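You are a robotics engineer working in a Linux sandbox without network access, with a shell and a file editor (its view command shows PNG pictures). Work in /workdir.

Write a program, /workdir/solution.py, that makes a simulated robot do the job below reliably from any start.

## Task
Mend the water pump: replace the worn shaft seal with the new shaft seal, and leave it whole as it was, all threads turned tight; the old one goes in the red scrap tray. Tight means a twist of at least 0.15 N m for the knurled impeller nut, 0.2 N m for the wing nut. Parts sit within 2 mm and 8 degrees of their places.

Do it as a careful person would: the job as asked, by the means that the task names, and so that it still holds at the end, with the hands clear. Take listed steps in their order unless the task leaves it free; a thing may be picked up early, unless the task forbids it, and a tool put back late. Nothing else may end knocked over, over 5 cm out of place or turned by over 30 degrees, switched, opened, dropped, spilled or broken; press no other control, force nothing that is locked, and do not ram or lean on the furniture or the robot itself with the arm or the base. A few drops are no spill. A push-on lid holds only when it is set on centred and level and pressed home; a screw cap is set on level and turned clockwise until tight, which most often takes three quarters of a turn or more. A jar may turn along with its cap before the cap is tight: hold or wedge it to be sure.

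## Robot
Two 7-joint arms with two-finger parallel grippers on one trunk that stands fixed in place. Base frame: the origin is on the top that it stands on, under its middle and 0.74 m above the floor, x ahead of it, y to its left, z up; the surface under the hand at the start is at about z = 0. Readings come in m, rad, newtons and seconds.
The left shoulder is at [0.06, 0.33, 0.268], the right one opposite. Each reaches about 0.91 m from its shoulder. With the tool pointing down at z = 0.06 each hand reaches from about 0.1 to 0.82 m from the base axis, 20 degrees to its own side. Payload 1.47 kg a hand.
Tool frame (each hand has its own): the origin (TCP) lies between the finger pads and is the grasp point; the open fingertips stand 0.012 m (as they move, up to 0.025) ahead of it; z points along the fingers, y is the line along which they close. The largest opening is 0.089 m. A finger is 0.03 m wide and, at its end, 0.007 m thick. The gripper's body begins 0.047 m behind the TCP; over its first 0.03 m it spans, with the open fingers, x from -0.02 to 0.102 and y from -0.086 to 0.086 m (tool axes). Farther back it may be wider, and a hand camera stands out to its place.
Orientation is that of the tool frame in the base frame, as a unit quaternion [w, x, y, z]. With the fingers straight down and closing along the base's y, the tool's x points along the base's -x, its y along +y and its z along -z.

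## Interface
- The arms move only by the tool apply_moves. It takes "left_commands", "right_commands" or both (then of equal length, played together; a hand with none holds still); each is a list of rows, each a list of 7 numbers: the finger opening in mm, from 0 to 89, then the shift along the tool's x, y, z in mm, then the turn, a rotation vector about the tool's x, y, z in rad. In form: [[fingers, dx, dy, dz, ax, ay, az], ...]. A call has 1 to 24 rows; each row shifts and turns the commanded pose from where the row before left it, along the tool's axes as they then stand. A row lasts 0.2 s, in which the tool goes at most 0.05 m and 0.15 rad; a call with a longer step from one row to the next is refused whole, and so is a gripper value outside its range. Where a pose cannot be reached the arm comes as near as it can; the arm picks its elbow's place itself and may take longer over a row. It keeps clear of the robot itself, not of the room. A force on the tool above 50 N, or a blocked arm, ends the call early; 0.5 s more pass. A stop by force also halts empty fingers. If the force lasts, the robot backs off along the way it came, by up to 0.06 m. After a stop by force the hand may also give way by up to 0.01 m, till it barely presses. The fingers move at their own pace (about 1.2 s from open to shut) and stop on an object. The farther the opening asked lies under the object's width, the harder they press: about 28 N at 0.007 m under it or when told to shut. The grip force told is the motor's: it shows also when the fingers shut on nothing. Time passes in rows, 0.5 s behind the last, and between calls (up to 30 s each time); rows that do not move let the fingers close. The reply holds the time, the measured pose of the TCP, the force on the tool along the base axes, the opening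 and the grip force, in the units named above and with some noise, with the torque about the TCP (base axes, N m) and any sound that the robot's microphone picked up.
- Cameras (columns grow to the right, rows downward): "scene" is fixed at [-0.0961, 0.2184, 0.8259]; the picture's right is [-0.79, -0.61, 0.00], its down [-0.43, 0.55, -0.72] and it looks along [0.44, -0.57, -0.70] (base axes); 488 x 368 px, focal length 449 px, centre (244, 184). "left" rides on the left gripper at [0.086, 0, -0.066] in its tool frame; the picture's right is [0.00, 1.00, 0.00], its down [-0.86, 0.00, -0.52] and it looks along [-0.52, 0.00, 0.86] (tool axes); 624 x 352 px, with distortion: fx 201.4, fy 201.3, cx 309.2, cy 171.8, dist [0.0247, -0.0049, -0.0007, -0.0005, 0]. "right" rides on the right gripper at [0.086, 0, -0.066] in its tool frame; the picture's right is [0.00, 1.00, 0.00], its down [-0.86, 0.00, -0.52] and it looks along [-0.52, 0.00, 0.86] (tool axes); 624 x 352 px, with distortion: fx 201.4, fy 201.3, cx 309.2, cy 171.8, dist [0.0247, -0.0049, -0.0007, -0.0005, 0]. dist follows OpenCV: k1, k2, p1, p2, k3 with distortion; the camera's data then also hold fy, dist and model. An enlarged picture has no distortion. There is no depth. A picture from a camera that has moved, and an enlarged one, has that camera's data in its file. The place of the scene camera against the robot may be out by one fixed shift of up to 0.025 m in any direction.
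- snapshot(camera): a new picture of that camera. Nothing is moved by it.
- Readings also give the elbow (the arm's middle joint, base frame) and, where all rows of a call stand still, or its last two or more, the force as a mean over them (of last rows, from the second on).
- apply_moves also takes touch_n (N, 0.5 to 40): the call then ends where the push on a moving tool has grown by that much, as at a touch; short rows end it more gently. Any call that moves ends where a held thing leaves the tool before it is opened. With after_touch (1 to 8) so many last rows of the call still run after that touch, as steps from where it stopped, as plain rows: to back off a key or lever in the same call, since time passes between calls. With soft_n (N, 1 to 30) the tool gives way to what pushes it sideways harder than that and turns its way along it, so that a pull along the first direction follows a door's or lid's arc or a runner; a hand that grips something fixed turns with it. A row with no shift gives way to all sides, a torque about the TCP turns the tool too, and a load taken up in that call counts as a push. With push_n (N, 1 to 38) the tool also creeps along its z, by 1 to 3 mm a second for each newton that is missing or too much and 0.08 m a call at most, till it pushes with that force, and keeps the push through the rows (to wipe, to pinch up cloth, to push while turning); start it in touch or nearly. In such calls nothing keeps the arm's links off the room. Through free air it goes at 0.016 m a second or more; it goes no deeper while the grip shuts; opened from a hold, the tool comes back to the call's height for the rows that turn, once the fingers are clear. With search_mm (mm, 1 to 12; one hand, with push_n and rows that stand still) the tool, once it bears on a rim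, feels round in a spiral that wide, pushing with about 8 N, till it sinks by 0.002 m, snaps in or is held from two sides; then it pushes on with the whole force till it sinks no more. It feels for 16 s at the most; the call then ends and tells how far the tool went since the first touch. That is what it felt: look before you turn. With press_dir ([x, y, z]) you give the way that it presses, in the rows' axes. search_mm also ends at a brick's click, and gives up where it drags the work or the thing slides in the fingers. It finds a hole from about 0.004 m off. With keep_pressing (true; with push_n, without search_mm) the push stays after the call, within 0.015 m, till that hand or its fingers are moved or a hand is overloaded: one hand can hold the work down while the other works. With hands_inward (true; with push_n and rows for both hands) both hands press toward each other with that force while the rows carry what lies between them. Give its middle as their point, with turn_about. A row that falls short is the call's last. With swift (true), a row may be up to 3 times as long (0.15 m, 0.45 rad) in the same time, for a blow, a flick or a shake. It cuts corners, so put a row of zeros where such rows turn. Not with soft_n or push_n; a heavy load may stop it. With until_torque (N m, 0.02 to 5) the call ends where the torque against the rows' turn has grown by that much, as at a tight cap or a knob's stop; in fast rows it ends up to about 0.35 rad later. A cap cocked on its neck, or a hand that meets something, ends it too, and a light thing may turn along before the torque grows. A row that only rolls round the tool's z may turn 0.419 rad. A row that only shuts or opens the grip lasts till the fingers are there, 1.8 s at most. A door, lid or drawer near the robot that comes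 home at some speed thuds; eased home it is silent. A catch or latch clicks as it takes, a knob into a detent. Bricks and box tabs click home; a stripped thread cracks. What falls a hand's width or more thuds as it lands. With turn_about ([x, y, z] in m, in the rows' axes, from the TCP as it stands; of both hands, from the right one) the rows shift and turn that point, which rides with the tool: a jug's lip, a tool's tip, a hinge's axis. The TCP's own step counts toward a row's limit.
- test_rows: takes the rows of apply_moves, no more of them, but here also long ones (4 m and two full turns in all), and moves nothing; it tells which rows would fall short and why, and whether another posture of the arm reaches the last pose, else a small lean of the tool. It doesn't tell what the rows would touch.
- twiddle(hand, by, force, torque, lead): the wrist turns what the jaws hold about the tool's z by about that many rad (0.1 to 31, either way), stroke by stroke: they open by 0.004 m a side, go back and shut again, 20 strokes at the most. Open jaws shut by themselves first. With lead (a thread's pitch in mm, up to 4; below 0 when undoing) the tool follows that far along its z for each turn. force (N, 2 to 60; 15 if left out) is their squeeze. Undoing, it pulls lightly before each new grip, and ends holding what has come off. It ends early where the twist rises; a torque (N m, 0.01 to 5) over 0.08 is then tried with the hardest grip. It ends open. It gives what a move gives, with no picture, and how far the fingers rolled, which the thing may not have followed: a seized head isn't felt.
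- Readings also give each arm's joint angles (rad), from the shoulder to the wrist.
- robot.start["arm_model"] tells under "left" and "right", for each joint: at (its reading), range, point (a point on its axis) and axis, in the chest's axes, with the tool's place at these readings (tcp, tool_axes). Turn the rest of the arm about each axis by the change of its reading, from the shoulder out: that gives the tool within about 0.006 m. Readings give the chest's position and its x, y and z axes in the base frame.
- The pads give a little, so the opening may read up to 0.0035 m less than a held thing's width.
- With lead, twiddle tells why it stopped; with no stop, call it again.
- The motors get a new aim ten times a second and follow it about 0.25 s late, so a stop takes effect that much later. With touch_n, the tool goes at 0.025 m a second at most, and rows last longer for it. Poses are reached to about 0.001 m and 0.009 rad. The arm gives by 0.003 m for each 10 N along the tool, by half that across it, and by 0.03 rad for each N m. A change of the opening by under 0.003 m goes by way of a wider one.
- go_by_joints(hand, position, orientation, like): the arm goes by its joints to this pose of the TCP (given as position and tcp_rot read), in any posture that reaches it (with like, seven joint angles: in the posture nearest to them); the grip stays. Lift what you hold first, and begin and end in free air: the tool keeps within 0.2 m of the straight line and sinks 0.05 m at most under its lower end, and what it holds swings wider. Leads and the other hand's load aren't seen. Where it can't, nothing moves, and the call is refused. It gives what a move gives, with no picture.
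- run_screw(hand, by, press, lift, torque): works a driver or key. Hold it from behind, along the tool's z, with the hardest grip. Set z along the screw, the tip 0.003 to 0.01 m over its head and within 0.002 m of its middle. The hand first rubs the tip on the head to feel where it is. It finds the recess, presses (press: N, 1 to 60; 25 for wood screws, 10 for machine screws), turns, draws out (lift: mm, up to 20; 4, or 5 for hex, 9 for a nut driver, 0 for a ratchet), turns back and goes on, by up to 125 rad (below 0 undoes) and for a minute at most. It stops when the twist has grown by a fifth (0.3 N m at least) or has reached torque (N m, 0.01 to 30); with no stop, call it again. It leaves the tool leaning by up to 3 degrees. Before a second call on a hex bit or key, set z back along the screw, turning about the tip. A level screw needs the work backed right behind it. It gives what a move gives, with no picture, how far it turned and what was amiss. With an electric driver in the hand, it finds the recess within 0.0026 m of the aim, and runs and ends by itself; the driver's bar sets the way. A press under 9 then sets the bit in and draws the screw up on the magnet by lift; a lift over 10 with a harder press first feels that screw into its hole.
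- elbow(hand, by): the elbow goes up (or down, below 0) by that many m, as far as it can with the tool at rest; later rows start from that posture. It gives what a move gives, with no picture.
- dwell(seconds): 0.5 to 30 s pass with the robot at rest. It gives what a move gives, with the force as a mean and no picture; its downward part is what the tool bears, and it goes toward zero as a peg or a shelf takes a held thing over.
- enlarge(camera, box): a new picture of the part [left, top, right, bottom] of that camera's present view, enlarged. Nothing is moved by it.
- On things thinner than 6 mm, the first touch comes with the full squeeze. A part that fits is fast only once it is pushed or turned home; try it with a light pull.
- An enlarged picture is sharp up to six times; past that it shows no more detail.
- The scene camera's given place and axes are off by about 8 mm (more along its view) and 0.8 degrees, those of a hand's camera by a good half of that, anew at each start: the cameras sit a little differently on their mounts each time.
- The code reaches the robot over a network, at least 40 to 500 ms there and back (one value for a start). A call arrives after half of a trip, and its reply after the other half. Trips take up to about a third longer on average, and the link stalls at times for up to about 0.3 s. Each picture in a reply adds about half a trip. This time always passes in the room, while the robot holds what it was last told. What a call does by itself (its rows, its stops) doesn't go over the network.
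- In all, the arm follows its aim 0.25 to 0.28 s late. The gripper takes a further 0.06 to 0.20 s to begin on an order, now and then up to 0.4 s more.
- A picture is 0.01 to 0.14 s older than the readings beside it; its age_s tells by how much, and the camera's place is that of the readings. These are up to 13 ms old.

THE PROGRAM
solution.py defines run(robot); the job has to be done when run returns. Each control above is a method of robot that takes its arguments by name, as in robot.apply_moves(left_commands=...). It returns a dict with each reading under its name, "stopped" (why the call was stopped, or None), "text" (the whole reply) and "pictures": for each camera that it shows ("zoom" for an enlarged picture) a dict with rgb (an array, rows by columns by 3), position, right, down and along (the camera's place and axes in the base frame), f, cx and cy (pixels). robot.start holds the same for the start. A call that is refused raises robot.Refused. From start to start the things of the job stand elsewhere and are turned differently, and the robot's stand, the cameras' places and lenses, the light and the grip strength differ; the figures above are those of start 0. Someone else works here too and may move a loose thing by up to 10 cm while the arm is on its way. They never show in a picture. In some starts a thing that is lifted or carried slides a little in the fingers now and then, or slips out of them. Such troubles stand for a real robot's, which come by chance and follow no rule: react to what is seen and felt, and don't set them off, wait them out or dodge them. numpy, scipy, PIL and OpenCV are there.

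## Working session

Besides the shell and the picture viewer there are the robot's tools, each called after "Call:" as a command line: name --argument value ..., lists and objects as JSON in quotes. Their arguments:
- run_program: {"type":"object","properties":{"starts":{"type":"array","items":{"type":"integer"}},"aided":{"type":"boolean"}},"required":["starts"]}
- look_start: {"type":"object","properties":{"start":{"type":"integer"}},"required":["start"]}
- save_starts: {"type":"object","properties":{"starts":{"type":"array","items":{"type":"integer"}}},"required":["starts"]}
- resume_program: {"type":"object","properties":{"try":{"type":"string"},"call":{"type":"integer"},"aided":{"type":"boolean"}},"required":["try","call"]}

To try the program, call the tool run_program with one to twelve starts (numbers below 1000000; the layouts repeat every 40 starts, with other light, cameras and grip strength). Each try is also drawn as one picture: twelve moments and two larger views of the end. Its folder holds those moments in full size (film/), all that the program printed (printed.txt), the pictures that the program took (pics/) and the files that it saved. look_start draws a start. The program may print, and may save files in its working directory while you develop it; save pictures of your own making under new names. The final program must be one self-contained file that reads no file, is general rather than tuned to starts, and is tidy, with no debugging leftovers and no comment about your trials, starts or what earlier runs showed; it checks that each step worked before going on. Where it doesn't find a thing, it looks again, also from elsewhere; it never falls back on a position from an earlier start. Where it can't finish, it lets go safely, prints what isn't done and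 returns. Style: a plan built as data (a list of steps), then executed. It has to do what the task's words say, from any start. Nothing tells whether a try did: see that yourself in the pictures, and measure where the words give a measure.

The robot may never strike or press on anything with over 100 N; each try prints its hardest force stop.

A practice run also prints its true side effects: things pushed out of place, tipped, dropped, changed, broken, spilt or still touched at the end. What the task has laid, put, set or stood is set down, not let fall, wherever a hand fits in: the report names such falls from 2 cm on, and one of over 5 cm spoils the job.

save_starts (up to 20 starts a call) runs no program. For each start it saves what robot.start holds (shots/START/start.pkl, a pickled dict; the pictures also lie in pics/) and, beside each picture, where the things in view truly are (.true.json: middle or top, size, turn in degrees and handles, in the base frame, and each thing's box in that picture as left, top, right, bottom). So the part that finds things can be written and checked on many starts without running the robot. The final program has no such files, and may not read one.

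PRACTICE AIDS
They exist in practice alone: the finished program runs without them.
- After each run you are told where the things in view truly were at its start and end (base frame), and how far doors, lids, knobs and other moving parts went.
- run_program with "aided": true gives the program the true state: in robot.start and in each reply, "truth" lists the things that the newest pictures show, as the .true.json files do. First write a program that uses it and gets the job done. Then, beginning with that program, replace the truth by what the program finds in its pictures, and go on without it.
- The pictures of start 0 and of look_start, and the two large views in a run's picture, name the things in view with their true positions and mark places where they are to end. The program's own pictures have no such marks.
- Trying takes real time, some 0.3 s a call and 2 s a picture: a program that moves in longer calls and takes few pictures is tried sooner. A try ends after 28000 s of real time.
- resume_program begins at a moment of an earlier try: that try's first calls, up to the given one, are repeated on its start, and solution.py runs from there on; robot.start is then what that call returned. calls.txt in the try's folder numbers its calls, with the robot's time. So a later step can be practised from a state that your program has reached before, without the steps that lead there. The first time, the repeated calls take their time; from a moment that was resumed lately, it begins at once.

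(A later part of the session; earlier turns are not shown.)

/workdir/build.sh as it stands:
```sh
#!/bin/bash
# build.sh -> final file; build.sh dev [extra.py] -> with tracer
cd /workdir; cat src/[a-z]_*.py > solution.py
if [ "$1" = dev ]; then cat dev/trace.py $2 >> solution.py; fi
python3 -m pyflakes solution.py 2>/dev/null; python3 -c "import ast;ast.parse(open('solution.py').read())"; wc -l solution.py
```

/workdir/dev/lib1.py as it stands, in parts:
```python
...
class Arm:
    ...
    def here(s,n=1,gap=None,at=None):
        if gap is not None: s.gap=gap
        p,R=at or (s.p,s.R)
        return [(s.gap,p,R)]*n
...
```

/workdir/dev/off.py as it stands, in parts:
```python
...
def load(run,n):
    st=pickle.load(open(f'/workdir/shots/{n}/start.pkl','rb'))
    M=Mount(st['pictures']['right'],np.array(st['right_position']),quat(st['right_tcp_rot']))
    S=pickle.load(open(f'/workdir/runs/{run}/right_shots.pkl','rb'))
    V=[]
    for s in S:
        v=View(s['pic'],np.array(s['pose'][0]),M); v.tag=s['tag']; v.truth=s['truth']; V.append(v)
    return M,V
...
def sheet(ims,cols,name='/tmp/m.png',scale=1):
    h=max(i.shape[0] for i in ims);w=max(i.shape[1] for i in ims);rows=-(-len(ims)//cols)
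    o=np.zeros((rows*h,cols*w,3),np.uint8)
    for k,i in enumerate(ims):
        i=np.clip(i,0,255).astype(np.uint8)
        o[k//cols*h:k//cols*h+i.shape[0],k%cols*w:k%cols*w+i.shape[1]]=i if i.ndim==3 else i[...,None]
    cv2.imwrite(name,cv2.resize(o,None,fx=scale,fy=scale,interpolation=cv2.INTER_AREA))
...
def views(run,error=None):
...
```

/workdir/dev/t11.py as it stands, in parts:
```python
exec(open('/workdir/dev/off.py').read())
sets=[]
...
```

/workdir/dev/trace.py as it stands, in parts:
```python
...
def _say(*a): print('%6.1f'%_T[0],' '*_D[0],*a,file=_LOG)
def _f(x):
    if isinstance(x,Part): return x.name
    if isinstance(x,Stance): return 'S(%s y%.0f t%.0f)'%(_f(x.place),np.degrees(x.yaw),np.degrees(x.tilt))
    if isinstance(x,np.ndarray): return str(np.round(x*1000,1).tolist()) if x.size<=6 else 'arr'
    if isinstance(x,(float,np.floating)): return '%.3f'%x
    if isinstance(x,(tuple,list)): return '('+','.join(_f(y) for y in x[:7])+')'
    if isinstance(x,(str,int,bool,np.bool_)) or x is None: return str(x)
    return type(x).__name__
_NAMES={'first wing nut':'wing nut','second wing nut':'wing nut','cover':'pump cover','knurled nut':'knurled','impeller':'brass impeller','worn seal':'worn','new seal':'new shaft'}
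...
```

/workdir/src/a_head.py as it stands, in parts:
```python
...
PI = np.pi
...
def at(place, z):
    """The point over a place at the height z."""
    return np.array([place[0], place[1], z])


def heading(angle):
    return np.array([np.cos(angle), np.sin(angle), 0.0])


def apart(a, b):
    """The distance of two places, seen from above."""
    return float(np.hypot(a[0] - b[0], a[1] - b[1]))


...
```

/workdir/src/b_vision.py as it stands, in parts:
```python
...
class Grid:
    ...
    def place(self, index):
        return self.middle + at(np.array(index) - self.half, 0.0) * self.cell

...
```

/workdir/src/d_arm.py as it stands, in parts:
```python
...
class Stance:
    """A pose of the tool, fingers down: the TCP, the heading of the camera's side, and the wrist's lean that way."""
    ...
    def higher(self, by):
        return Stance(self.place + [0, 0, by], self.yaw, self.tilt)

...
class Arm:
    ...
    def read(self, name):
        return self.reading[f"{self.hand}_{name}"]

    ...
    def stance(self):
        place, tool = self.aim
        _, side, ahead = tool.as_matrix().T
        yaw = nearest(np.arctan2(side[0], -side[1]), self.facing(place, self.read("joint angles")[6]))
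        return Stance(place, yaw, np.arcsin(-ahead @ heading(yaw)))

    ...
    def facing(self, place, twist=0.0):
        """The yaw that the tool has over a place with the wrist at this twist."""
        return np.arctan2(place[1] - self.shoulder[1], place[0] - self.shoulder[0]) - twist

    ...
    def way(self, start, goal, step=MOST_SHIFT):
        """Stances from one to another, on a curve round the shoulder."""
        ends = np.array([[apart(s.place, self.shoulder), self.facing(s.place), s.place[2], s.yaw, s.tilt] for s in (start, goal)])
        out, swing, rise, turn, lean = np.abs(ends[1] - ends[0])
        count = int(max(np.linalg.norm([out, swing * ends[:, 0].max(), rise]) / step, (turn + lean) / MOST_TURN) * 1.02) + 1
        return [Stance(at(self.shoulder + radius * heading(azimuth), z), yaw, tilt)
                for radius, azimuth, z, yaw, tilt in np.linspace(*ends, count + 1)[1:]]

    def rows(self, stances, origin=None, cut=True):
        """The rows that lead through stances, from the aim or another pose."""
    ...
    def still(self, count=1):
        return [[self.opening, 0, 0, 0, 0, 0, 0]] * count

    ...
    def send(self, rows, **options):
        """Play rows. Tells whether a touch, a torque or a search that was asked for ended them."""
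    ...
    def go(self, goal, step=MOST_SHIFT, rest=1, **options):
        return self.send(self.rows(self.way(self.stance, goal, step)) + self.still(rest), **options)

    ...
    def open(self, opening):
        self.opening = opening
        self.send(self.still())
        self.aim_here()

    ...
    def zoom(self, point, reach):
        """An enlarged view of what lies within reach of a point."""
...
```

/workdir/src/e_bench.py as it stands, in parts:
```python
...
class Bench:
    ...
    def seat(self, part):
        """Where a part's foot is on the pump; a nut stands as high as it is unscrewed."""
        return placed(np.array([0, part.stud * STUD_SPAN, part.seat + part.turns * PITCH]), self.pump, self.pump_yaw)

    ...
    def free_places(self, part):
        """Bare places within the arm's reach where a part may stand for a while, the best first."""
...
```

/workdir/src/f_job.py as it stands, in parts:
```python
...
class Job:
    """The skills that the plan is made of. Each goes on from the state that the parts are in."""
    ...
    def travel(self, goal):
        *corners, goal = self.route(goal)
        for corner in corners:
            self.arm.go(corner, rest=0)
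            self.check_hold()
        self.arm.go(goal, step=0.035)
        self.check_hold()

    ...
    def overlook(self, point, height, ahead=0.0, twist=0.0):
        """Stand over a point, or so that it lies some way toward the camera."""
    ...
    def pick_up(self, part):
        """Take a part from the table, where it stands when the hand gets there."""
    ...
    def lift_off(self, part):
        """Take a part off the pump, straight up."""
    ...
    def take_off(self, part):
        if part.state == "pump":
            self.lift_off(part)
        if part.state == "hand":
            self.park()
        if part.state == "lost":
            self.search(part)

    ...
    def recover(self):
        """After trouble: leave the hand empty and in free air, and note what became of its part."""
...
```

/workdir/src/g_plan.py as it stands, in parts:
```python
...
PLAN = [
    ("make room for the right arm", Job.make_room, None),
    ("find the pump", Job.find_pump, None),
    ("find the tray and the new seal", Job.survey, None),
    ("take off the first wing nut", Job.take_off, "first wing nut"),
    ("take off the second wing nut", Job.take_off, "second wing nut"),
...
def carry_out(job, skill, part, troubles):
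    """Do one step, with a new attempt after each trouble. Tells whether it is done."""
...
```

```bash
cd /workdir
cat > dev/drops.py <<'E'

def dev_run(robot):
    job=Job(robot); arm=job.arm; bench=job.bench
    rng=np.random.default_rng(int(abs(robot.start['right_position'][0]*1e4+robot.start['right_position'][2]*1e6)))
    for _,skill,part in PLAN[:3]: carry_out(job,skill,part,(Trouble,robot.Refused))
    _say('left elbow',job.spare_arm.read('elbow'),job.spare_arm.read('joint angles'))
    recs=[]
    for name,part in bench.parts.items():
        try:
            if part.state=='pump': job.lift_off(part)
            else: job.pick_up(part)
            u=rng.random(); here=arm.stance; seat=bench.seat(part)
            z=max(part.guide+0.008+part.grip,0.165)
            if name=='cover': u=0.5+u/2 if rng.random()<.6 else u
            if u<0.2: kind='seat'; goal=Stance(at(seat+rng.normal(0,.002,3),z+rng.uniform(0,.03)),arm.facing(seat),here.tilt)
            elif u<0.5:
                kind='edge'; p=seat+heading(rng.uniform(0,2*PI))*rng.uniform(.015,.06); goal=Stance(at(p,z+.01),arm.facing(p),here.tilt)
            else:
                kind='table'; p=next(bench.free_places(part)); goal=Stance(at(p,rng.uniform(.07,.17)),arm.facing(p),here.tilt)
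            job.travel(goal)
            job.hold=None; arm.opening=part.width+6
            side=Stance(goal.place+heading(rng.uniform(0,2*PI))*(0.0 if kind=='seat' else 0.02),goal.yaw,goal.tilt)
            arm.send([[part.width+6,*r[1:]] for r in arm.rows(arm.way(goal,side,0.004))]+arm.still(3))
            arm.go(arm.stance.higher(0.05))
            part.state='lost'; last=at(goal.place,0.)
            first=len(_VIEWS); tr=None
            for twist in (0.,1.5,-1.5):
                job.overlook(last,0.27,0.02,twist)
                arm.zoom(at(last,0.05),0.13)
                c=[t for t in _TRUTH[0] or [] if _NAMES[name] in t['name'] and 'foot_top_z' in t]
                if part.flat and name.startswith('second') and recs and recs[0]['true']: c=[t for t in c if apart(t['centre'],recs[0]['true']['centre'])>.004]
                if name.startswith('first'): c=[t for t in c if apart(t['centre'],bench.seat(bench.parts['second wing nut']))>.004]
                if c: tr=c[0]
                arm.zoom(np.array(tr['centre']) if tr else last,min(part.radius,.06)+0.012)
            recs.append(dict(name=name,kind=kind,last=last,first=first,true=tr,pump=bench.pump,pump_yaw=bench.pump_yaw,tray=bench.tray,tray_yaw=bench.tray_yaw))
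            _say('DROP',name,kind,'from',_f(goal.place-bench.pump),'->',tr and (_f(np.array(tr['centre'])-bench.pump),tr['tilt']),'pic',first)
            if tr:
                part.place=np.array(tr['centre'])-[0,0,part.height/2]; part.state='table'
                if apart(part.place,bench.pump)<0.08 and part.place[2]>0.06 and name!='new seal':
                    if apart(part.place,seat)<0.004 and tr['tilt']<4:
                        part.state='pump'; part.turns=6.0 if part.stroke else 0.
                        job.take_off(part)
                    elif part.flat and apart(part.place,bench.pump)<0.05: pass
                    else: _say('blocked')
            _pickle.dump(recs,open('drops.pkl','wb'))
        except (Trouble,robot.Refused) as e:
            _say('skip',name,e)
            try: job.recover()
            except (Trouble,robot.Refused) as e: pass
E
./build.sh dev dev/drops.py; sed -i 's/^_peek(.lower.); _peek(.insert.)$/if 0: _peek("lower"); _peek("insert")/' dev/trace.py; ./build.sh dev dev/drops.py
```

```text
1495 solution.py
1495 solution.py
```

Call:
run_program --starts '[2,5,10,11,12,14,16,18,19,20]' --aided true

```text
start 2: the program ran to its end; ended at 636 s after 318 calls; force stops 0; side effects: none; picture: runs/022_start2/film.png
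truly, at the start (base frame, m): new shaft seal middle [0.332, -0.202, 0.006], turned 84.0 degrees; brass impeller middle [0.253, -0.12, 0.096], turned -90.0 degrees; pump cover middle [0.253, -0.12, 0.116], turned -90.0 degrees; knurled impeller nut middle [0.253, -0.12, 0.11], turned -90.0 degrees; wing nut middle [0.253, -0.058, 0.12], turned -90.0 degrees; wing nut middle [0.253, -0.182, 0.12], turned -90.0 degrees; red scrap tray top [0.252, -0.375, 0.004], turned -173.0 degrees; creased slot liner middle [0.337, -0.542, 0.039], turned -90.0 degrees; creased slot liner middle [0.337, -0.598, 0.039], turned -90.0 degrees; creased slot liner middle [0.291, -0.542, 0.039], turned -90.0 degrees; creased slot liner middle [0.291, -0.598, 0.039], turned -90.0 degrees; creased slot liner middle [0.245, -0.542, 0.039], turned -90.0 degrees; leaflet middle [0.558, -0.09, 0.133], turned -89.0 degrees; liner rack middle [0.268, -0.57, 0.015], turned -90.0 degrees; scrap tray middle [0.252, -0.375, 0.016], turned -173.0 degrees; water pump body middle [0.258, -0.12, 0.06], turned -90.0 degrees
truly, at the end (base frame, m): new shaft seal middle [0.156, -0.01, 0.006], turned -152.0 degrees; brass impeller middle [0.345, 0.136, 0.008], turned 17.0 degrees; pump cover middle [0.194, 0.1, 0.02], turned -20.0 degrees; knurled impeller nut middle [0.326, -0.272, 0.006], turned 94.0 degrees; wing nut middle [0.342, 0.03, 0.01], turned -168.0 degrees; wing nut middle [0.253, -0.211, 0.006], turned -103.0 degrees; worn shaft seal middle [0.28, 0.021, 0.006], turned -32.0 degrees; red scrap tray top [0.252, -0.375, 0.004], turned -173.0 degrees; water pump body middle [0.257, -0.12, 0.06], turned -90.0 degrees; seal card middle [0.213, -0.29, 0.002], turned -90.0 degrees; fuse cover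 middle [0.238, 0.275, 0.015], turned -90.0 degrees; ventilator frame middle [0.293, 0.52, 0.033], turned -90.0 degrees; leaflet middle [0.558, -0.09, 0.133], turned -89.0 degrees; small wound stator middle [0.233, 0.365, 0.019], turned -90.0 degrees; three-eared end shield middle [0.347, 0.335, 0.014], turned -90.0 degrees; scrap tray middle [0.252, -0.375, 0.016], turned -173.0 degrees

start 5: the program ran to its end; ended at 593 s after 279 calls; force stops 0; side effects: pm worn was dropped, not set down; picture: runs/022_start5/film.png
truly, at the start (base frame, m): new shaft seal middle [0.138, 0.021, 0.006], turned -100.0 degrees; pump cover middle [0.203, -0.07, 0.116], turned -90.0 degrees; wing nut middle [0.203, -0.008, 0.12], turned -90.0 degrees; wing nut middle [0.203, -0.132, 0.12], turned -90.0 degrees; red scrap tray top [0.265, -0.224, 0.004], turned -39.0 degrees; leaflet middle [0.522, -0.123, 0.133], turned -87.0 degrees; water pump body middle [0.208, -0.07, 0.06], turned -90.0 degrees; scrap tray middle [0.265, -0.224, 0.016], turned -39.0 degrees; creased slot liner middle [0.287, -0.492, 0.039], turned -90.0 degrees; creased slot liner middle [0.241, -0.492, 0.039], turned -90.0 degrees; seal card middle [0.163, -0.24, 0.002], turned -90.0 degrees; creased slot liner middle [0.287, -0.548, 0.039], turned -90.0 degrees; three-eared end shield middle [0.297, 0.385, 0.014], turned -90.0 degrees; creased slot liner middle [0.241, -0.548, 0.039], turned -90.0 degrees
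truly, at the end (base frame, m): new shaft seal middle [0.178, 0.052, 0.006], turned -53.0 degrees; brass impeller middle [0.35, 0.163, 0.008], turned -31.0 degrees; pump cover middle [0.195, 0.157, 0.02], turned -16.0 degrees; knurled impeller nut middle [0.246, 0.057, 0.006], turned -23.0 degrees; wing nut middle [0.3, 0.057, 0.01], turned -162.0 degrees; wing nut middle [0.22, -0.172, 0.01], turned 171.0 degrees; worn shaft seal middle [0.195, -0.171, 0.012], turned -23.0 degrees; red scrap tray top [0.265, -0.224, 0.004], turned -39.0 degrees; water pump body middle [0.207, -0.07, 0.06], turned -90.0 degrees; fuse cover middle [0.188, 0.325, 0.015], turned -90.0 degrees; scrap tray middle [0.265, -0.224, 0.016], turned -39.0 degrees; seal card middle [0.163, -0.24, 0.002], turned -90.0 degrees; three-eared end shield middle [0.297, 0.385, 0.014], turned -90.0 degrees; leaflet middle [0.522, -0.123, 0.133], turned -87.0 degrees; leaflet middle [0.576, 0.57, 0.133], turned -90.0 degrees; small wound stator middle [0.183, 0.415, 0.019], turned -90.0 degrees

start 10: the program ran to its end; ended at 471 s after 234 calls; force stops 0; side effects: none; picture: runs/022_start10/film.png
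truly, at the start (base frame, m): new shaft seal middle [0.334, -0.222, 0.006], turned -2.0 degrees; brass impeller middle [0.253, -0.12, 0.096], turned -90.0 degrees; pump cover middle [0.253, -0.12, 0.116], turned -90.0 degrees; knurled impeller nut middle [0.253, -0.12, 0.11], turned -90.0 degrees; wing nut middle [0.253, -0.058, 0.12], turned -90.0 degrees; wing nut middle [0.253, -0.182, 0.12], turned -90.0 degrees; red scrap tray top [0.328, -0.32, 0.004], turned -90.0 degrees; creased slot liner middle [0.337, -0.542, 0.039], turned -90.0 degrees; creased slot liner middle [0.291, -0.542, 0.039], turned -90.0 degrees; creased slot liner middle [0.337, -0.598, 0.039], turned -90.0 degrees; creased slot liner middle [0.291, -0.598, 0.039], turned -90.0 degrees; creased slot liner middle [0.245, -0.542, 0.039], turned -90.0 degrees; creased slot liner middle [0.245, -0.598, 0.039], turned -90.0 degrees; creased slot liner middle [0.199, -0.542, 0.039], turned -90.0 degrees; water pump body middle [0.258, -0.12, 0.06], turned -90.0 degrees; creased slot liner middle [0.199, -0.598, 0.039], turned -90.0 degrees
truly, at the end (base frame, m): new shaft seal middle [0.294, 0.006, 0.013], turned 114.0 degrees; brass impeller middle [0.249, -0.12, 0.096], turned -86.0 degrees; pump cover middle [0.249, -0.12, 0.116], turned -86.0 degrees; knurled impeller nut middle [0.249, -0.12, 0.11], turned -85.0 degrees; wing nut middle [0.244, -0.058, 0.126], turned -69.0 degrees; wing nut middle [0.325, 0.033, 0.01], turned 14.0 degrees; red scrap tray top [0.328, -0.32, 0.004], turned -90.0 degrees; water pump body middle [0.253, -0.12, 0.06], turned -86.0 degrees; leaflet middle [0.543, -0.004, 0.133], turned -93.0 degrees; scrap tray middle [0.328, -0.32, 0.016], turned -90.0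 degrees; seal card middle [0.213, -0.29, 0.002], turned -90.0 degrees; ventilator frame middle [0.293, 0.52, 0.033], turned -90.0 degrees; small wound stator middle [0.233, 0.365, 0.019], turned -90.0 degrees; three-eared end shield middle [0.347, 0.335, 0.014], turned -90.0 degrees

start 11: the program ran to its end; ended at 494 s after 269 calls; force stops 0; side effects: none; picture: runs/022_start11/film.png
truly, at the start (base frame, m): new shaft seal middle [0.122, -0.127, 0.006], turned -159.0 degrees; pump cover middle [0.203, -0.07, 0.116], turned -90.0 degrees; knurled impeller nut middle [0.203, -0.07, 0.11], turned -90.0 degrees; wing nut middle [0.203, -0.008, 0.12], turned -90.0 degrees; wing nut middle [0.203, -0.132, 0.12], turned -90.0 degrees; red scrap tray top [0.247, -0.231, 0.004], turned -90.0 degrees; leaflet middle [0.516, -0.15, 0.133], turned -79.0 degrees; water pump body middle [0.208, -0.07, 0.06], turned -90.0 degrees; creased slot liner middle [0.287, -0.492, 0.039], turned -90.0 degrees; creased slot liner middle [0.241, -0.492, 0.039], turned -90.0 degrees; scrap tray middle [0.247, -0.231, 0.016], turned -90.0 degrees; creased slot liner middle [0.287, -0.548, 0.039], turned -90.0 degrees; creased slot liner middle [0.241, -0.548, 0.039], turned -90.0 degrees; creased slot liner middle [0.195, -0.492, 0.039], turned -90.0 degrees; creased slot liner middle [0.195, -0.548, 0.039], turned -90.0 degrees; creased slot liner middle [0.149, -0.492, 0.039], turned -90.0 degrees
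truly, at the end (base frame, m): new shaft seal middle [0.179, -0.076, 0.089], turned 105.0 degrees; brass impeller middle [0.209, -0.037, 0.116], turned -27.0 degrees; pump cover middle [0.269, 0.15, 0.02], turned -25.0 degrees; knurled impeller nut middle [0.215, -0.092, 0.087], turned 49.0 degrees; wing nut middle [0.141, 0.07, 0.01], turned -142.0 degrees; wing nut middle [0.267, -0.141, 0.009], turned 116.0 degrees; worn shaft seal middle [0.203, -0.07, 0.082], turned -91.0 degrees; red scrap tray top [0.247, -0.232, 0.004], turned -91.0 degrees; water pump body middle [0.207, -0.07, 0.06], turned -90.0 degrees; scrap tray middle [0.247, -0.232, 0.016], turned -91.0 degrees; seal card middle [0.163, -0.24, 0.002], turned -90.0 degrees; leaflet middle [0.516, -0.15, 0.133], turned -79.0 degrees; three-eared end shield middle [0.297, 0.385, 0.014], turned -90.0 degrees; leaflet middle [0.576, 0.57, 0.133], turned -90.0 degrees

start 12: the program ran to its end; ended at 521 s after 267 calls; force stops 0; side effects: none; picture: runs/022_start12/film.png
truly, at the start (base frame, m): new shaft seal middle [0.164, -0.19, 0.006], turned -80.0 degrees; brass impeller middle [0.253, -0.12, 0.096], turned -90.0 degrees; pump cover middle [0.253, -0.12, 0.116], turned -90.0 degrees; knurled impeller nut middle [0.253, -0.12, 0.11], turned -90.0 degrees; wing nut middle [0.253, -0.058, 0.12], turned -90.0 degrees; wing nut middle [0.253, -0.182, 0.12], turned -90.0 degrees; red scrap tray top [0.328, -0.32, 0.004], turned -90.0 degrees; leaflet middle [0.582, -0.043, 0.133], turned -96.0 degrees; water pump body middle [0.258, -0.12, 0.06], turned -90.0 degrees; scrap tray middle [0.328, -0.32, 0.016], turned -90.0 degrees; creased slot liner middle [0.337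, -0.542, 0.039], turned -90.0 degrees; creased slot liner middle [0.291, -0.542, 0.039], turned -90.0 degrees; creased slot liner middle [0.245, -0.542, 0.039], turned -90.0 degrees; creased slot liner middle [0.337, -0.598, 0.039], turned -90.0 degrees; creased slot liner middle [0.199, -0.542, 0.039], turned -90.0 degrees; creased slot liner middle [0.291, -0.598, 0.039], turned -90.0 degrees
truly, at the end (base frame, m): new shaft seal middle [0.321, 0.035, 0.006], turned -87.0 degrees; brass impeller middle [0.253, -0.12, 0.096], turned -90.0 degrees; pump cover middle [0.148, 0.092, 0.02], turned -18.0 degrees; knurled impeller nut middle [0.262, -0.098, 0.1], turned -169.0 degrees; wing nut middle [0.303, 0.051, 0.006], turned -87.0 degrees; wing nut middle [0.149, 0.095, 0.012], turned 34.0 degrees; red scrap tray top [0.328, -0.32, 0.004], turned -90.0 degrees; leaflet middle [0.582, -0.043, 0.133], turned -96.0 degrees; water pump body middle [0.257, -0.12, 0.06], turned -90.0 degrees; scrap tray middle [0.328, -0.32, 0.016], turned -90.0 degrees; fuse cover middle [0.238, 0.275, 0.015], turned -90.0 degrees; ventilator frame middle [0.293, 0.52, 0.033], turned -90.0 degrees; seal card middle [0.213, -0.29, 0.002], turned -90.0 degrees; small wound stator middle [0.233, 0.365, 0.019], turned -90.0 degrees; three-eared end shield middle [0.347, 0.335, 0.014], turned -90.0 degrees

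start 14: the program ran to its end; ended at 529 s after 292 calls; force stops 0; side effects: pm nut on the floor; picture: runs/022_start14/film.png
truly, at the start (base frame, m): new shaft seal middle [0.194, -0.181, 0.006], turned 33.0 degrees; brass impeller middle [0.203, -0.07, 0.096], turned -90.0 degrees; pump cover middle [0.203, -0.07, 0.116], turned -90.0 degrees; knurled impeller nut middle [0.203, -0.07, 0.11], turned -90.0 degrees; wing nut middle [0.203, -0.008, 0.12], turned -90.0 degrees; wing nut middle [0.203, -0.132, 0.12], turned -90.0 degrees; red scrap tray top [0.278, -0.27, 0.004], turned -90.0 degrees; creased slot liner middle [0.287, -0.492, 0.039], turned -90.0 degrees; creased slot liner middle [0.241, -0.492, 0.039], turned -90.0 degrees; water pump body middle [0.208, -0.07, 0.06], turned -90.0 degrees; leaflet middle [0.528, -0.026, 0.133], turned -82.0 degrees; creased slot liner middle [0.287, -0.548, 0.039], turned -90.0 degrees; creased slot liner middle [0.195, -0.492, 0.039], turned -90.0 degrees; creased slot liner middle [0.241, -0.548, 0.039], turned -90.0 degrees; scrap tray middle [0.278, -0.27, 0.016], turned -90.0 degrees; creased slot liner middle [0.195, -0.548, 0.039], turned -90.0 degrees
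truly, at the end (base frame, m): new shaft seal middle [0.305, 0.039, 0.006], turned -33.0 degrees; brass impeller middle [0.057, 0.146, 0.008], turned -2.0 degrees; pump cover middle [0.279, 0.146, 0.02], turned -26.0 degrees; knurled impeller nut middle [-0.374, -0.144, -0.729], turned -49.0 degrees; wing nut middle [0.133, 0.084, 0.01], turned -140.0 degrees; wing nut middle [0.331, -0.16, 0.01], turned 172.0 degrees; worn shaft seal middle [0.194, 0.077, 0.006], turned 101.0 degrees; red scrap tray top [0.278, -0.27, 0.004], turned -90.0 degrees; water pump body middle [0.207, -0.07, 0.06], turned -90.0 degrees; leaflet middle [0.528, -0.026, 0.133], turned -82.0 degrees; scrap tray middle [0.278, -0.27, 0.016], turned -90.0 degrees; seal card middle [0.163, -0.24, 0.002], turned -90.0 degrees; fuse cover middle [0.188, 0.325, 0.015], turned -90.0 degrees; three-eared end shield middle [0.297, 0.385, 0.014], turned -90.0 degrees; small wound stator middle [0.183, 0.415, 0.019], turned -90.0 degrees; leaflet middle [0.577, 0.57, 0.133], turned -90.0 degrees

start 16: the program ran to its end; ended at 529 s after 272 calls; force stops 0; side effects: none; picture: runs/022_start16/film.png
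truly, at the start (base frame, m): new shaft seal middle [0.274, 0.047, 0.006], turned 148.0 degrees; pump cover middle [0.203, -0.07, 0.116], turned -90.0 degrees; knurled impeller nut middle [0.203, -0.07, 0.11], turned -90.0 degrees; wing nut middle [0.203, -0.008, 0.12], turned -90.0 degrees; wing nut middle [0.203, -0.132, 0.12], turned -90.0 degrees; red scrap tray top [0.278, -0.27, 0.004], turned -90.0 degrees; leaflet middle [0.494, -0.078, 0.133], turned -75.0 degrees; scrap tray middle [0.278, -0.27, 0.016], turned -90.0 degrees; creased slot liner middle [0.287, -0.492, 0.039], turned -90.0 degrees; creased slot liner middle [0.241, -0.492, 0.039], turned -90.0 degrees; water pump body middle [0.208, -0.07, 0.06], turned -90.0 degrees; creased slot liner middle [0.195, -0.492, 0.039], turned -90.0 degrees; creased slot liner middle [0.287, -0.548, 0.039], turned -90.0 degrees; creased slot liner middle [0.241, -0.548, 0.039], turned -90.0 degrees; seal card middle [0.163, -0.24, 0.002], turned -90.0 degrees; creased slot liner middle [0.195, -0.548, 0.039], turned -90.0 degrees
truly, at the end (base frame, m): new shaft seal middle [0.271, 0.037, 0.013], turned -118.0 degrees; brass impeller middle [0.203, -0.07, 0.096], turned -24.0 degrees; pump cover middle [0.223, 0.178, 0.02], turned -20.0 degrees; knurled impeller nut middle [0.215, -0.049, 0.1], turned -108.0 degrees; wing nut middle [0.296, -0.172, 0.01], turned 175.0 degrees; wing nut middle [0.148, 0.061, 0.01], turned -142.0 degrees; red scrap tray top [0.278, -0.27, 0.004], turned -90.0 degrees; water pump body middle [0.208, -0.07, 0.06], turned -90.0 degrees; leaflet middle [0.494, -0.078, 0.133], turned -75.0 degrees; fuse cover middle [0.188, 0.325, 0.015], turned -90.0 degrees; seal card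 middle [0.163, -0.24, 0.002], turned -90.0 degrees; three-eared end shield middle [0.297, 0.385, 0.014], turned -90.0 degrees; scrap tray middle [0.278, -0.27, 0.016], turned -90.0 degrees; ventilator frame middle [0.243, 0.57, 0.033], turned -90.0 degrees; leaflet middle [0.576, 0.57, 0.133], turned -90.0 degrees

start 18: the program ran to its end; ended at 531 s after 292 calls; force stops 0; side effects: pm nut on the floor; picture: runs/022_start18/film.png
truly, at the start (base frame, m): new shaft seal middle [0.231, -0.361, 0.006], turned 3.0 degrees; pump cover middle [0.253, -0.12, 0.116], turned -90.0 degrees; wing nut middle [0.253, -0.058, 0.12], turned -90.0 degrees; wing nut middle [0.253, -0.182, 0.12], turned -90.0 degrees; red scrap tray top [0.328, -0.32, 0.004], turned -90.0 degrees; leaflet middle [0.514, -0.097, 0.133], turned -82.0 degrees; creased slot liner middle [0.337, -0.542, 0.039], turned -90.0 degrees; creased slot liner middle [0.337, -0.598, 0.039], turned -90.0 degrees; creased slot liner middle [0.291, -0.542, 0.039], turned -90.0 degrees; creased slot liner middle [0.291, -0.598, 0.039], turned -90.0 degrees; creased slot liner middle [0.245, -0.542, 0.039], turned -90.0 degrees; creased slot liner middle [0.245, -0.598, 0.039], turned -90.0 degrees; liner rack middle [0.268, -0.57, 0.015], turned -90.0 degrees; water pump body middle [0.258, -0.12, 0.06], turned -90.0 degrees; scrap tray middle [0.328, -0.32, 0.016], turned -90.0 degrees; large bare stator middle [0.368, -0.755, 0.033], turned -90.0 degrees
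truly, at the end (base frame, m): new shaft seal middle [0.225, 0.013, 0.006], turned 71.0 degrees; brass impeller middle [0.083, -0.103, 0.008], turned 40.0 degrees; pump cover middle [0.163, 0.094, 0.02], turned -28.0 degrees; wing nut middle [0.34, -0.053, 0.006], turned 145.0 degrees; wing nut middle [0.278, 0.025, 0.01], turned 18.0 degrees; worn shaft seal middle [0.161, -0.015, 0.006], turned -17.0 degrees; red scrap tray top [0.328, -0.32, 0.004], turned -90.0 degrees; water pump body middle [0.257, -0.12, 0.06], turned -90.0 degrees; leaflet middle [0.514, -0.097, 0.133], turned -82.0 degrees; fuse cover middle [0.238, 0.275, 0.015], turned -90.0 degrees; seal card middle [0.213, -0.29, 0.002], turned -90.0 degrees; ventilator frame middle [0.293, 0.52, 0.033], turned -90.0 degrees; scrap tray middle [0.328, -0.32, 0.016], turned -90.0 degrees; three-eared end shield middle [0.347, 0.335, 0.014], turned -90.0 degrees

start 19: the program ran to its end; ended at 537 s after 267 calls; force stops 0; side effects: pm worn was dropped, not set down; picture: runs/022_start19/film.png
truly, at the start (base frame, m): new shaft seal middle [0.106, -0.167, 0.006], turned 142.0 degrees; brass impeller middle [0.203, -0.07, 0.096], turned -90.0 degrees; pump cover middle [0.203, -0.07, 0.116], turned -90.0 degrees; knurled impeller nut middle [0.203, -0.07, 0.11], turned -90.0 degrees; wing nut middle [0.203, -0.008, 0.12], turned -90.0 degrees; wing nut middle [0.203, -0.132, 0.12], turned -90.0 degrees; red scrap tray top [0.284, -0.221, 0.004], turned -86.0 degrees; creased slot liner middle [0.287, -0.492, 0.039], turned -90.0 degrees; creased slot liner middle [0.241, -0.492, 0.039], turned -90.0 degrees; creased slot liner middle [0.287, -0.548, 0.039], turned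 -90.0 degrees; creased slot liner middle [0.241, -0.548, 0.039], turned -90.0 degrees; creased slot liner middle [0.195, -0.492, 0.039], turned -90.0 degrees; water pump body middle [0.208, -0.07, 0.06], turned -90.0 degrees; creased slot liner middle [0.195, -0.548, 0.039], turned -90.0 degrees; liner rack middle [0.218, -0.52, 0.015], turned -90.0 degrees; leaflet middle [0.546, -0.173, 0.133], turned -97.0 degrees
truly, at the end (base frame, m): new shaft seal middle [0.04, -0.214, 0.006], turned 115.0 degrees; brass impeller middle [0.062, -0.244, 0.009], turned -66.0 degrees; pump cover middle [0.249, 0.159, 0.02], turned -22.0 degrees; knurled impeller nut middle [0.176, -0.067, 0.087], turned -95.0 degrees; wing nut middle [0.352, 0.012, 0.01], turned -171.0 degrees; wing nut middle [0.142, 0.068, 0.01], turned -142.0 degrees; worn shaft seal middle [0.336, -0.021, 0.006], turned -46.0 degrees; red scrap tray top [0.284, -0.221, 0.004], turned -86.0 degrees; seal card middle [0.163, -0.24, 0.002], turned -90.0 degrees; water pump body middle [0.207, -0.07, 0.06], turned -90.0 degrees; scrap tray middle [0.284, -0.221, 0.016], turned -86.0 degrees; creased slot liner middle [0.195, -0.492, 0.039], turned -90.0 degrees; creased slot liner middle [0.241, -0.492, 0.039], turned -90.0 degrees; liner rack middle [0.218, -0.52, 0.015], turned -90.0 degrees; creased slot liner middle [0.195, -0.548, 0.039], turned -90.0 degrees; creased slot liner middle [0.287, -0.492, 0.039], turned -90.0 degrees

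start 20: the program ran to its end; ended at 442 s after 256 calls; force stops 1, the hardest at 54 N; side effects: none; picture: runs/022_start20/film.png
truly, at the start (base frame, m): new shaft seal middle [0.146, -0.554, 0.006], turned 148.0 degrees; pump cover middle [0.253, -0.32, 0.116], turned -90.0 degrees; knurled impeller nut middle [0.253, -0.32, 0.11], turned -90.0 degrees; wing nut middle [0.253, -0.258, 0.12], turned -90.0 degrees; wing nut middle [0.253, -0.382, 0.12], turned -90.0 degrees; red scrap tray top [0.322, -0.478, 0.004], turned 120.0 degrees; creased slot liner middle [0.199, -0.742, 0.039], turned -90.0 degrees; creased slot liner middle [0.199, -0.798, 0.039], turned -90.0 degrees; creased slot liner middle [0.245, -0.742, 0.039], turned -90.0 degrees; creased slot liner middle [0.245, -0.798, 0.039], turned -90.0 degrees; creased slot liner middle [0.291, -0.742, 0.039], turned -90.0 degrees; fuse cover middle [0.238, 0.075, 0.015], turned -90.0 degrees; creased slot liner middle [0.291, -0.798, 0.039], turned -90.0 degrees; liner rack middle [0.268, -0.77, 0.015], turned -90.0 degrees; three-eared end shield middle [0.347, 0.135, 0.014], turned -90.0 degrees; creased slot liner middle [0.337, -0.742, 0.039], turned -90.0 degrees
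truly, at the end (base frame, m): new shaft seal middle [0.363, -0.204, 0.006], turned -120.0 degrees; pump cover middle [0.258, -0.319, 0.116], turned -83.0 degrees; knurled impeller nut middle [0.257, -0.319, 0.11], turned -83.0 degrees; wing nut middle [0.234, -0.238, 0.01], turned -12.0 degrees; wing nut middle [0.265, -0.38, 0.126], turned -50.0 degrees; red scrap tray top [0.322, -0.478, 0.004], turned 120.0 degrees; water pump body middle [0.262, -0.318, 0.06], turned -83.0 degrees; leaflet middle [0.552, -0.409, 0.133], turned -86.0 degrees; fuse cover middle [0.238, 0.075, 0.015], turned -90.0 degrees; scrap tray middle [0.322, -0.478, 0.016], turned 120.0 degrees; three-eared end shield middle [0.347, 0.135, 0.014], turned -90.0 degrees; seal card middle [0.213, -0.49, 0.002], turned -90.0 degrees; ventilator frame middle [0.293, 0.32, 0.033], turned -90.0 degrees; small wound stator middle [0.233, 0.165, 0.019], turned -90.0 degrees
```

```bash
cd /workdir; for s in 2 5 10 11 12 14 16 18 19 20; do echo "=== $s"; grep -E "DROP|skip|left elbow" runs/022_start$s/log.txt | sed 's/^ *[0-9.]* *//' | cut -c1-150; done
```

```text
=== 2
left elbow [-0.0462, 0.515, 0.476] [0.901, -0.935, -0.674, 1.922, -0.576, 1.969, -2.93]
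DROP first wing nut table from [87.1, 147.8, 164.0] -> ('[88.9, 149.8, 10.0]', 0) pic 14
DROP second wing nut seat from [1.1, -59.5, 176.2] -> ('[-0.1, -91.2, 6.0]', 115) pic 21
DROP cover table from [-56.9, 219.8, 139.8] -> ('[-59.1, 219.8, 20.0]', 0) pic 30
DROP knurled nut seat from [-0.2, 0.2, 176.5] -> ('[-0.1, -0.2, 116.0]', 0) pic 37
DROP impeller seat from [-0.4, 3.4, 190.2] -> ('[-0.1, -0.2, 96.0]', 0) pic 46
DROP worn seal table from [27.1, 143.8, 106.8] -> ('[26.9, 140.8, 6.0]', 0) pic 55
DROP new seal table from [-92.9, 111.8, 97.7] -> ('[-97.1, 109.8, 6.0]', 0) pic 62
=== 5
left elbow [-0.0445, 0.518, 0.4716] [0.902, -0.944, -0.674, 1.922, -0.576, 1.97, -2.927]
DROP first wing nut table from [96.9, 126.3, 98.3] -> ('[96.9, 127.3, 10.0]', 0) pic 22
DROP second wing nut edge from [16.2, -99.2, 175.0] -> ('[16.9, -101.7, 10.0]', 0) pic 29
DROP cover table from [-11.1, 226.3, 90.4] -> ('[-8.1, 227.3, 20.0]', 0) pic 38
DROP knurled nut table from [44.9, 134.3, 156.2] -> ('[42.9, 127.3, 6.0]', 0) pic 45
DROP impeller table from [148.9, 234.3, 98.9] -> ('[146.9, 233.3, 8.0]', 0) pic 52
DROP worn seal edge from [-4.6, -58.4, 175.0] -> ('[-8.1, -100.7, 12.0]', 90) pic 59
DROP new seal table from [-51.1, 130.3, 80.4] -> ('[-25.1, 122.3, 6.0]', 180) pic 66
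=== 10
left elbow [-0.0343, 0.5361, 0.4605] [0.99, -0.993, -0.675, 1.906, -0.621, 2.025, -2.868]
skip first wing nut stopped in row 7 (right hand): the held thing left the tool; the commanded pose is now the measured one
DROP second wing nut table from [70.9, 156.2, 140.6] -> ('[-9.0, 62.1, 126.0]', 0) pic 15
skip cover the cover sticks
skip knurled nut the fingers met something over the knurled nut
skip impeller the impeller is not to be seen on the pump
skip worn seal the worn seal is not to be seen on the pump
DROP new seal edge from [47.8, 16.8, 175.0] -> ('[44.8, 125.9, 13.0]', 90) pic 51
=== 11
left elbow [-0.0499, 0.5085, 0.4747] [0.874, -0.925, -0.667, 1.929, -0.562, 1.958, -2.943]
DROP first wing nut table from [-58.8, 137.9, 89.6] -> ('[-61.9, 139.9, 10.0]', 0) pic 14
DROP second wing nut seat from [4.8, -65.5, 185.6] -> ('[64.1, -71.1, 9.0]', 73) pic 21
DROP cover table from [77.2, 213.9, 76.3] -> ('[66.1, 219.9, 20.0]', 0) pic 30
DROP knurled nut edge from [32.1, -0.2, 175.0] -> ('[22.1, -2.1, 100.0]', 180) pic 37
DROP impeller edge from [9.8, 37.9, 175.0] -> ('[6.1, 32.9, 116.0]', 26) pic 44
skip worn seal the worn seal is not to be seen on the pump
DROP new seal edge from [-27.6, -10.9, 175.0] -> ('[-23.9, -6.1, 89.0]', 90) pic 60
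=== 12
left elbow [-0.048, 0.511, 0.477] [0.885, -0.93, -0.668, 1.925, -0.567, 1.963, -2.937]
DROP first wing nut table from [71.1, 156.1, 70.7] -> ('[54.1, 168.1, 7.0]', 90) pic 14
DROP second wing nut seat from [-0.6, -59.2, 189.0] -> ('[-9.9, -37.9, 117.0]', 90) pic 21
DROP cover table from [-80.9, 212.1, 103.7] -> ('[-104.9, 212.1, 20.0]', 0) pic 30
DROP knurled nut seat from [2.9, 0.9, 189.9] -> ('[9.1, 21.1, 100.0]', 180) pic 37
skip impeller the fingers met something over the impeller
skip worn seal the worn seal is not to be seen on the pump
DROP new seal table from [115.1, 120.1, 159.6] -> ('[68.1, 155.1, 6.0]', 180) pic 54
=== 14
left elbow [-0.0366, 0.5328, 0.4617] [0.986, -0.993, -0.672, 1.916, -0.616, 2.018, -2.862]
DROP first wing nut table from [-67.0, 153.8, 94.4] -> ('[-69.9, 153.8, 10.0]', 0) pic 14
DROP second wing nut table from [129.0, -90.2, 104.3] -> ('[128.1, -90.2, 10.0]', 0) pic 21
DROP cover table from [77.0, 213.8, 148.6] -> ('[76.1, 215.8, 20.0]', 0) pic 30
DROP knurled nut edge from [-4.0, -36.3, 175.0] -> ('[-5.9, -38.2, 108.0]', 0) pic 37
skip impeller a pose is out of reach
DROP worn seal seat from [-0.9, 0.9, 192.9] -> ('[0.1, -0.2, 82.0]', 0) pic 45
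DROP new seal table from [101.0, 105.8, 112.5] -> ('[102.1, 108.8, 6.0]', 0) pic 57
=== 16
left elbow [-0.062, 0.4848, 0.4933] [0.737, -0.85, -0.637, 1.946, -0.492, 1.897, -3.03]
DROP first wing nut table from [92.7, -102.1, 128.9] -> ('[92.8, -102.0, 10.0]', 0) pic 14
DROP second wing nut table from [-55.3, 129.9, 134.7] -> ('[-55.2, 131.0, 10.0]', 0) pic 21
DROP cover table from [24.7, 245.9, 80.0] -> ('[19.8, 248.0, 20.0]', 0) pic 28
DROP knurled nut seat from [2.9, -0.3, 169.6] -> ('[20.8, -5.0, 100.0]', 180) pic 35
DROP impeller seat from [0.2, -1.4, 178.5] -> ('[-0.2, -0.0, 96.0]', 0) pic 42
skip impeller the fingers met something over the impeller
skip worn seal the worn seal is not to be seen on the pump
DROP new seal table from [-3.3, 141.9, 163.3] -> ('[67.8, 107.0, 13.0]', 90) pic 59
=== 18
left elbow [-0.0614, 0.4834, 0.4952] [0.744, -0.845, -0.648, 1.939, -0.497, 1.894, -3.035]
DROP first wing nut seat from [-0.9, 64.0, 175.7] -> ('[87.1, 67.0, 6.0]', 115) pic 14
DROP second wing nut table from [27.1, 143.8, 75.9] -> ('[25.1, 145.0, 10.0]', 0) pic 21
DROP cover table from [-92.9, 215.8, 123.2] -> ('[-89.9, 214.0, 20.0]', 0) pic 30
DROP knurled nut edge from [-54.7, -5.8, 175.0] -> None pic 37
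DROP impeller seat from [1.5, 2.9, 182.2] -> ('[0.1, -0.0, 96.0]', 0) pic 44
DROP worn seal table from [-92.9, 103.8, 103.5] -> ('[-91.9, 105.0, 6.0]', 0) pic 53
DROP new seal table from [-28.9, 131.8, 157.8] -> ('[-27.9, 133.0, 6.0]', 0) pic 60
=== 19
left elbow [-0.037, 0.5325, 0.4636] [0.991, -0.991, -0.675, 1.909, -0.62, 2.019, -2.864]
DROP first wing nut table from [149.6, 81.9, 93.1] -> ('[149.3, 82.0, 10.0]', 0) pic 14
DROP second wing nut table from [-58.4, 137.9, 145.6] -> ('[-60.7, 138.0, 10.0]', 0) pic 21
DROP cover table from [45.6, 229.9, 132.6] -> ('[46.3, 229.0, 20.0]', 0) pic 30
DROP knurled nut edge from [15.1, 0.1, 175.0] -> ('[26.3, 1.0, 105.0]', 90) pic 37
DROP impeller edge from [-35.4, -46.8, 175.0] -> ('[-141.7, -173.0, 9.0]', 177) pic 44
DROP worn seal table from [141.6, 25.9, 156.6] -> ('[133.3, 49.0, 6.0]', 0) pic 51
skip new seal the fingers met something over the new seal
=== 20
left elbow [-0.039, 0.5261, 0.4684] [0.958, -0.974, -0.668, 1.908, -0.604, 2.012, -2.885]
DROP first wing nut edge from [-19.0, 82.5, 175.0] -> ('[-18.9, 82.2, 10.0]', 0) pic 14
DROP second wing nut seat from [-1.5, -62.2, 174.0] -> ('[0.1, -61.8, 126.0]', 0) pic 21
skip second wing nut stopped in row 1 (right hand): the held thing left the tool; the commanded pose is now the measured one
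skip cover the cover sticks
skip knurled nut stopped in row 2 (right hand): the force on the tool passed its limit at 54 N (the readings are from after the stop); the commanded p
skip impeller the impeller is not to be seen on the pump
skip worn seal the worn seal is not to be seen on the pump
DROP new seal table from [79.1, 147.3, 147.3] -> ('[106.0, 115.1, 6.0]', 0) pic 58
```

```bash
cd /workdir
python3 - <<'E'
exec(open('dev/off.py').read())
ims=[]
for s in (2,5,10,11,12,14,16,18,19,20):
    M,V=views(f'022_start{s}')
    for r in pickle.load(open(f'runs/022_start{s}/drops.pkl','rb')):
        t=r['true']
        if t and (t['tilt']>3 or (t['centre'][2]>0.05 and apart(t['centre'],r['pump'])>0.005 and 'wing' not in r['name'])):
            for k in (1,3):
                im=V[r['first']+k].rgb[...,::-1]; h,w=im.shape[:2]; im=np.ascontiguousarray(im[:,w//2-h//2:w//2+h//2]).astype(np.uint8)
                im=cv2.resize(im,(230,230),interpolation=cv2.INTER_AREA)
                cv2.putText(im,f"{s} {r['name'][:6]} {t['tilt']}",(3,16),0,0.55,(0,255,255),1); ims.append(im)
print(len(ims)); sheet(ims,8)
E
```

```text
36
```

View /tmp/m.png

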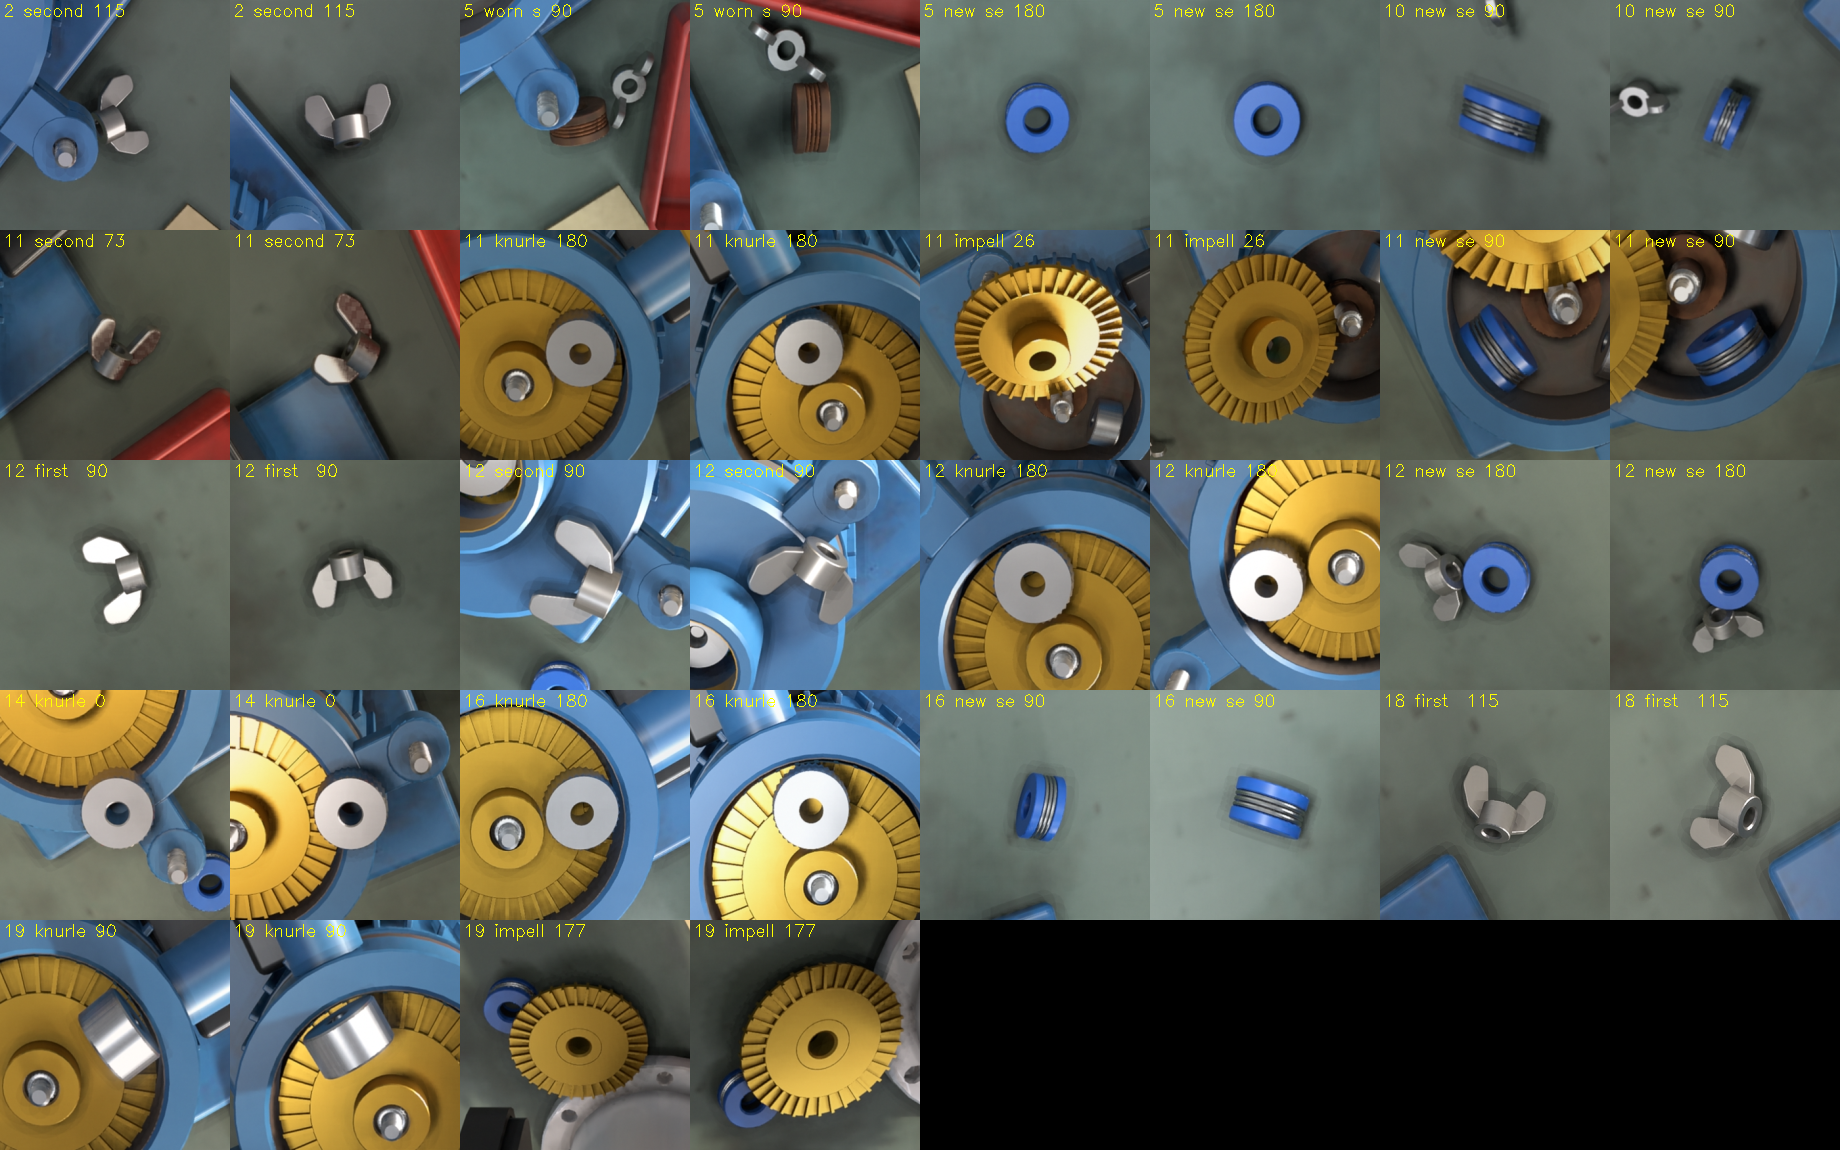

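```bash
cd /workdir; python3 - <<'E'
exec(open('dev/off.py').read())
ims=[]
for s in (2,5,12,14,18,20,10,16):
    M,V=views(f'022_start{s}')
    for r in pickle.load(open(f'runs/022_start{s}/drops.pkl','rb')):
        t=r['true']
        if t and r['name']=='new seal':
            for k in (1,3,5):
                im=V[r['first']+k].rgb[...,::-1]; h,w=im.shape[:2]; im=np.ascontiguousarray(im[h//2-90:h//2+90,w//2-90:w//2+90]).astype(np.uint8)
                im=cv2.resize(im,(280,280),interpolation=cv2.INTER_CUBIC)
                cv2.putText(im,f"{s} {r['name'][:6]} {t['tilt']}",(3,16),0,0.55,(0,255,255),1); ims.append(im)
print(len(ims)); sheet(ims,6)
E
```

```text
24
```

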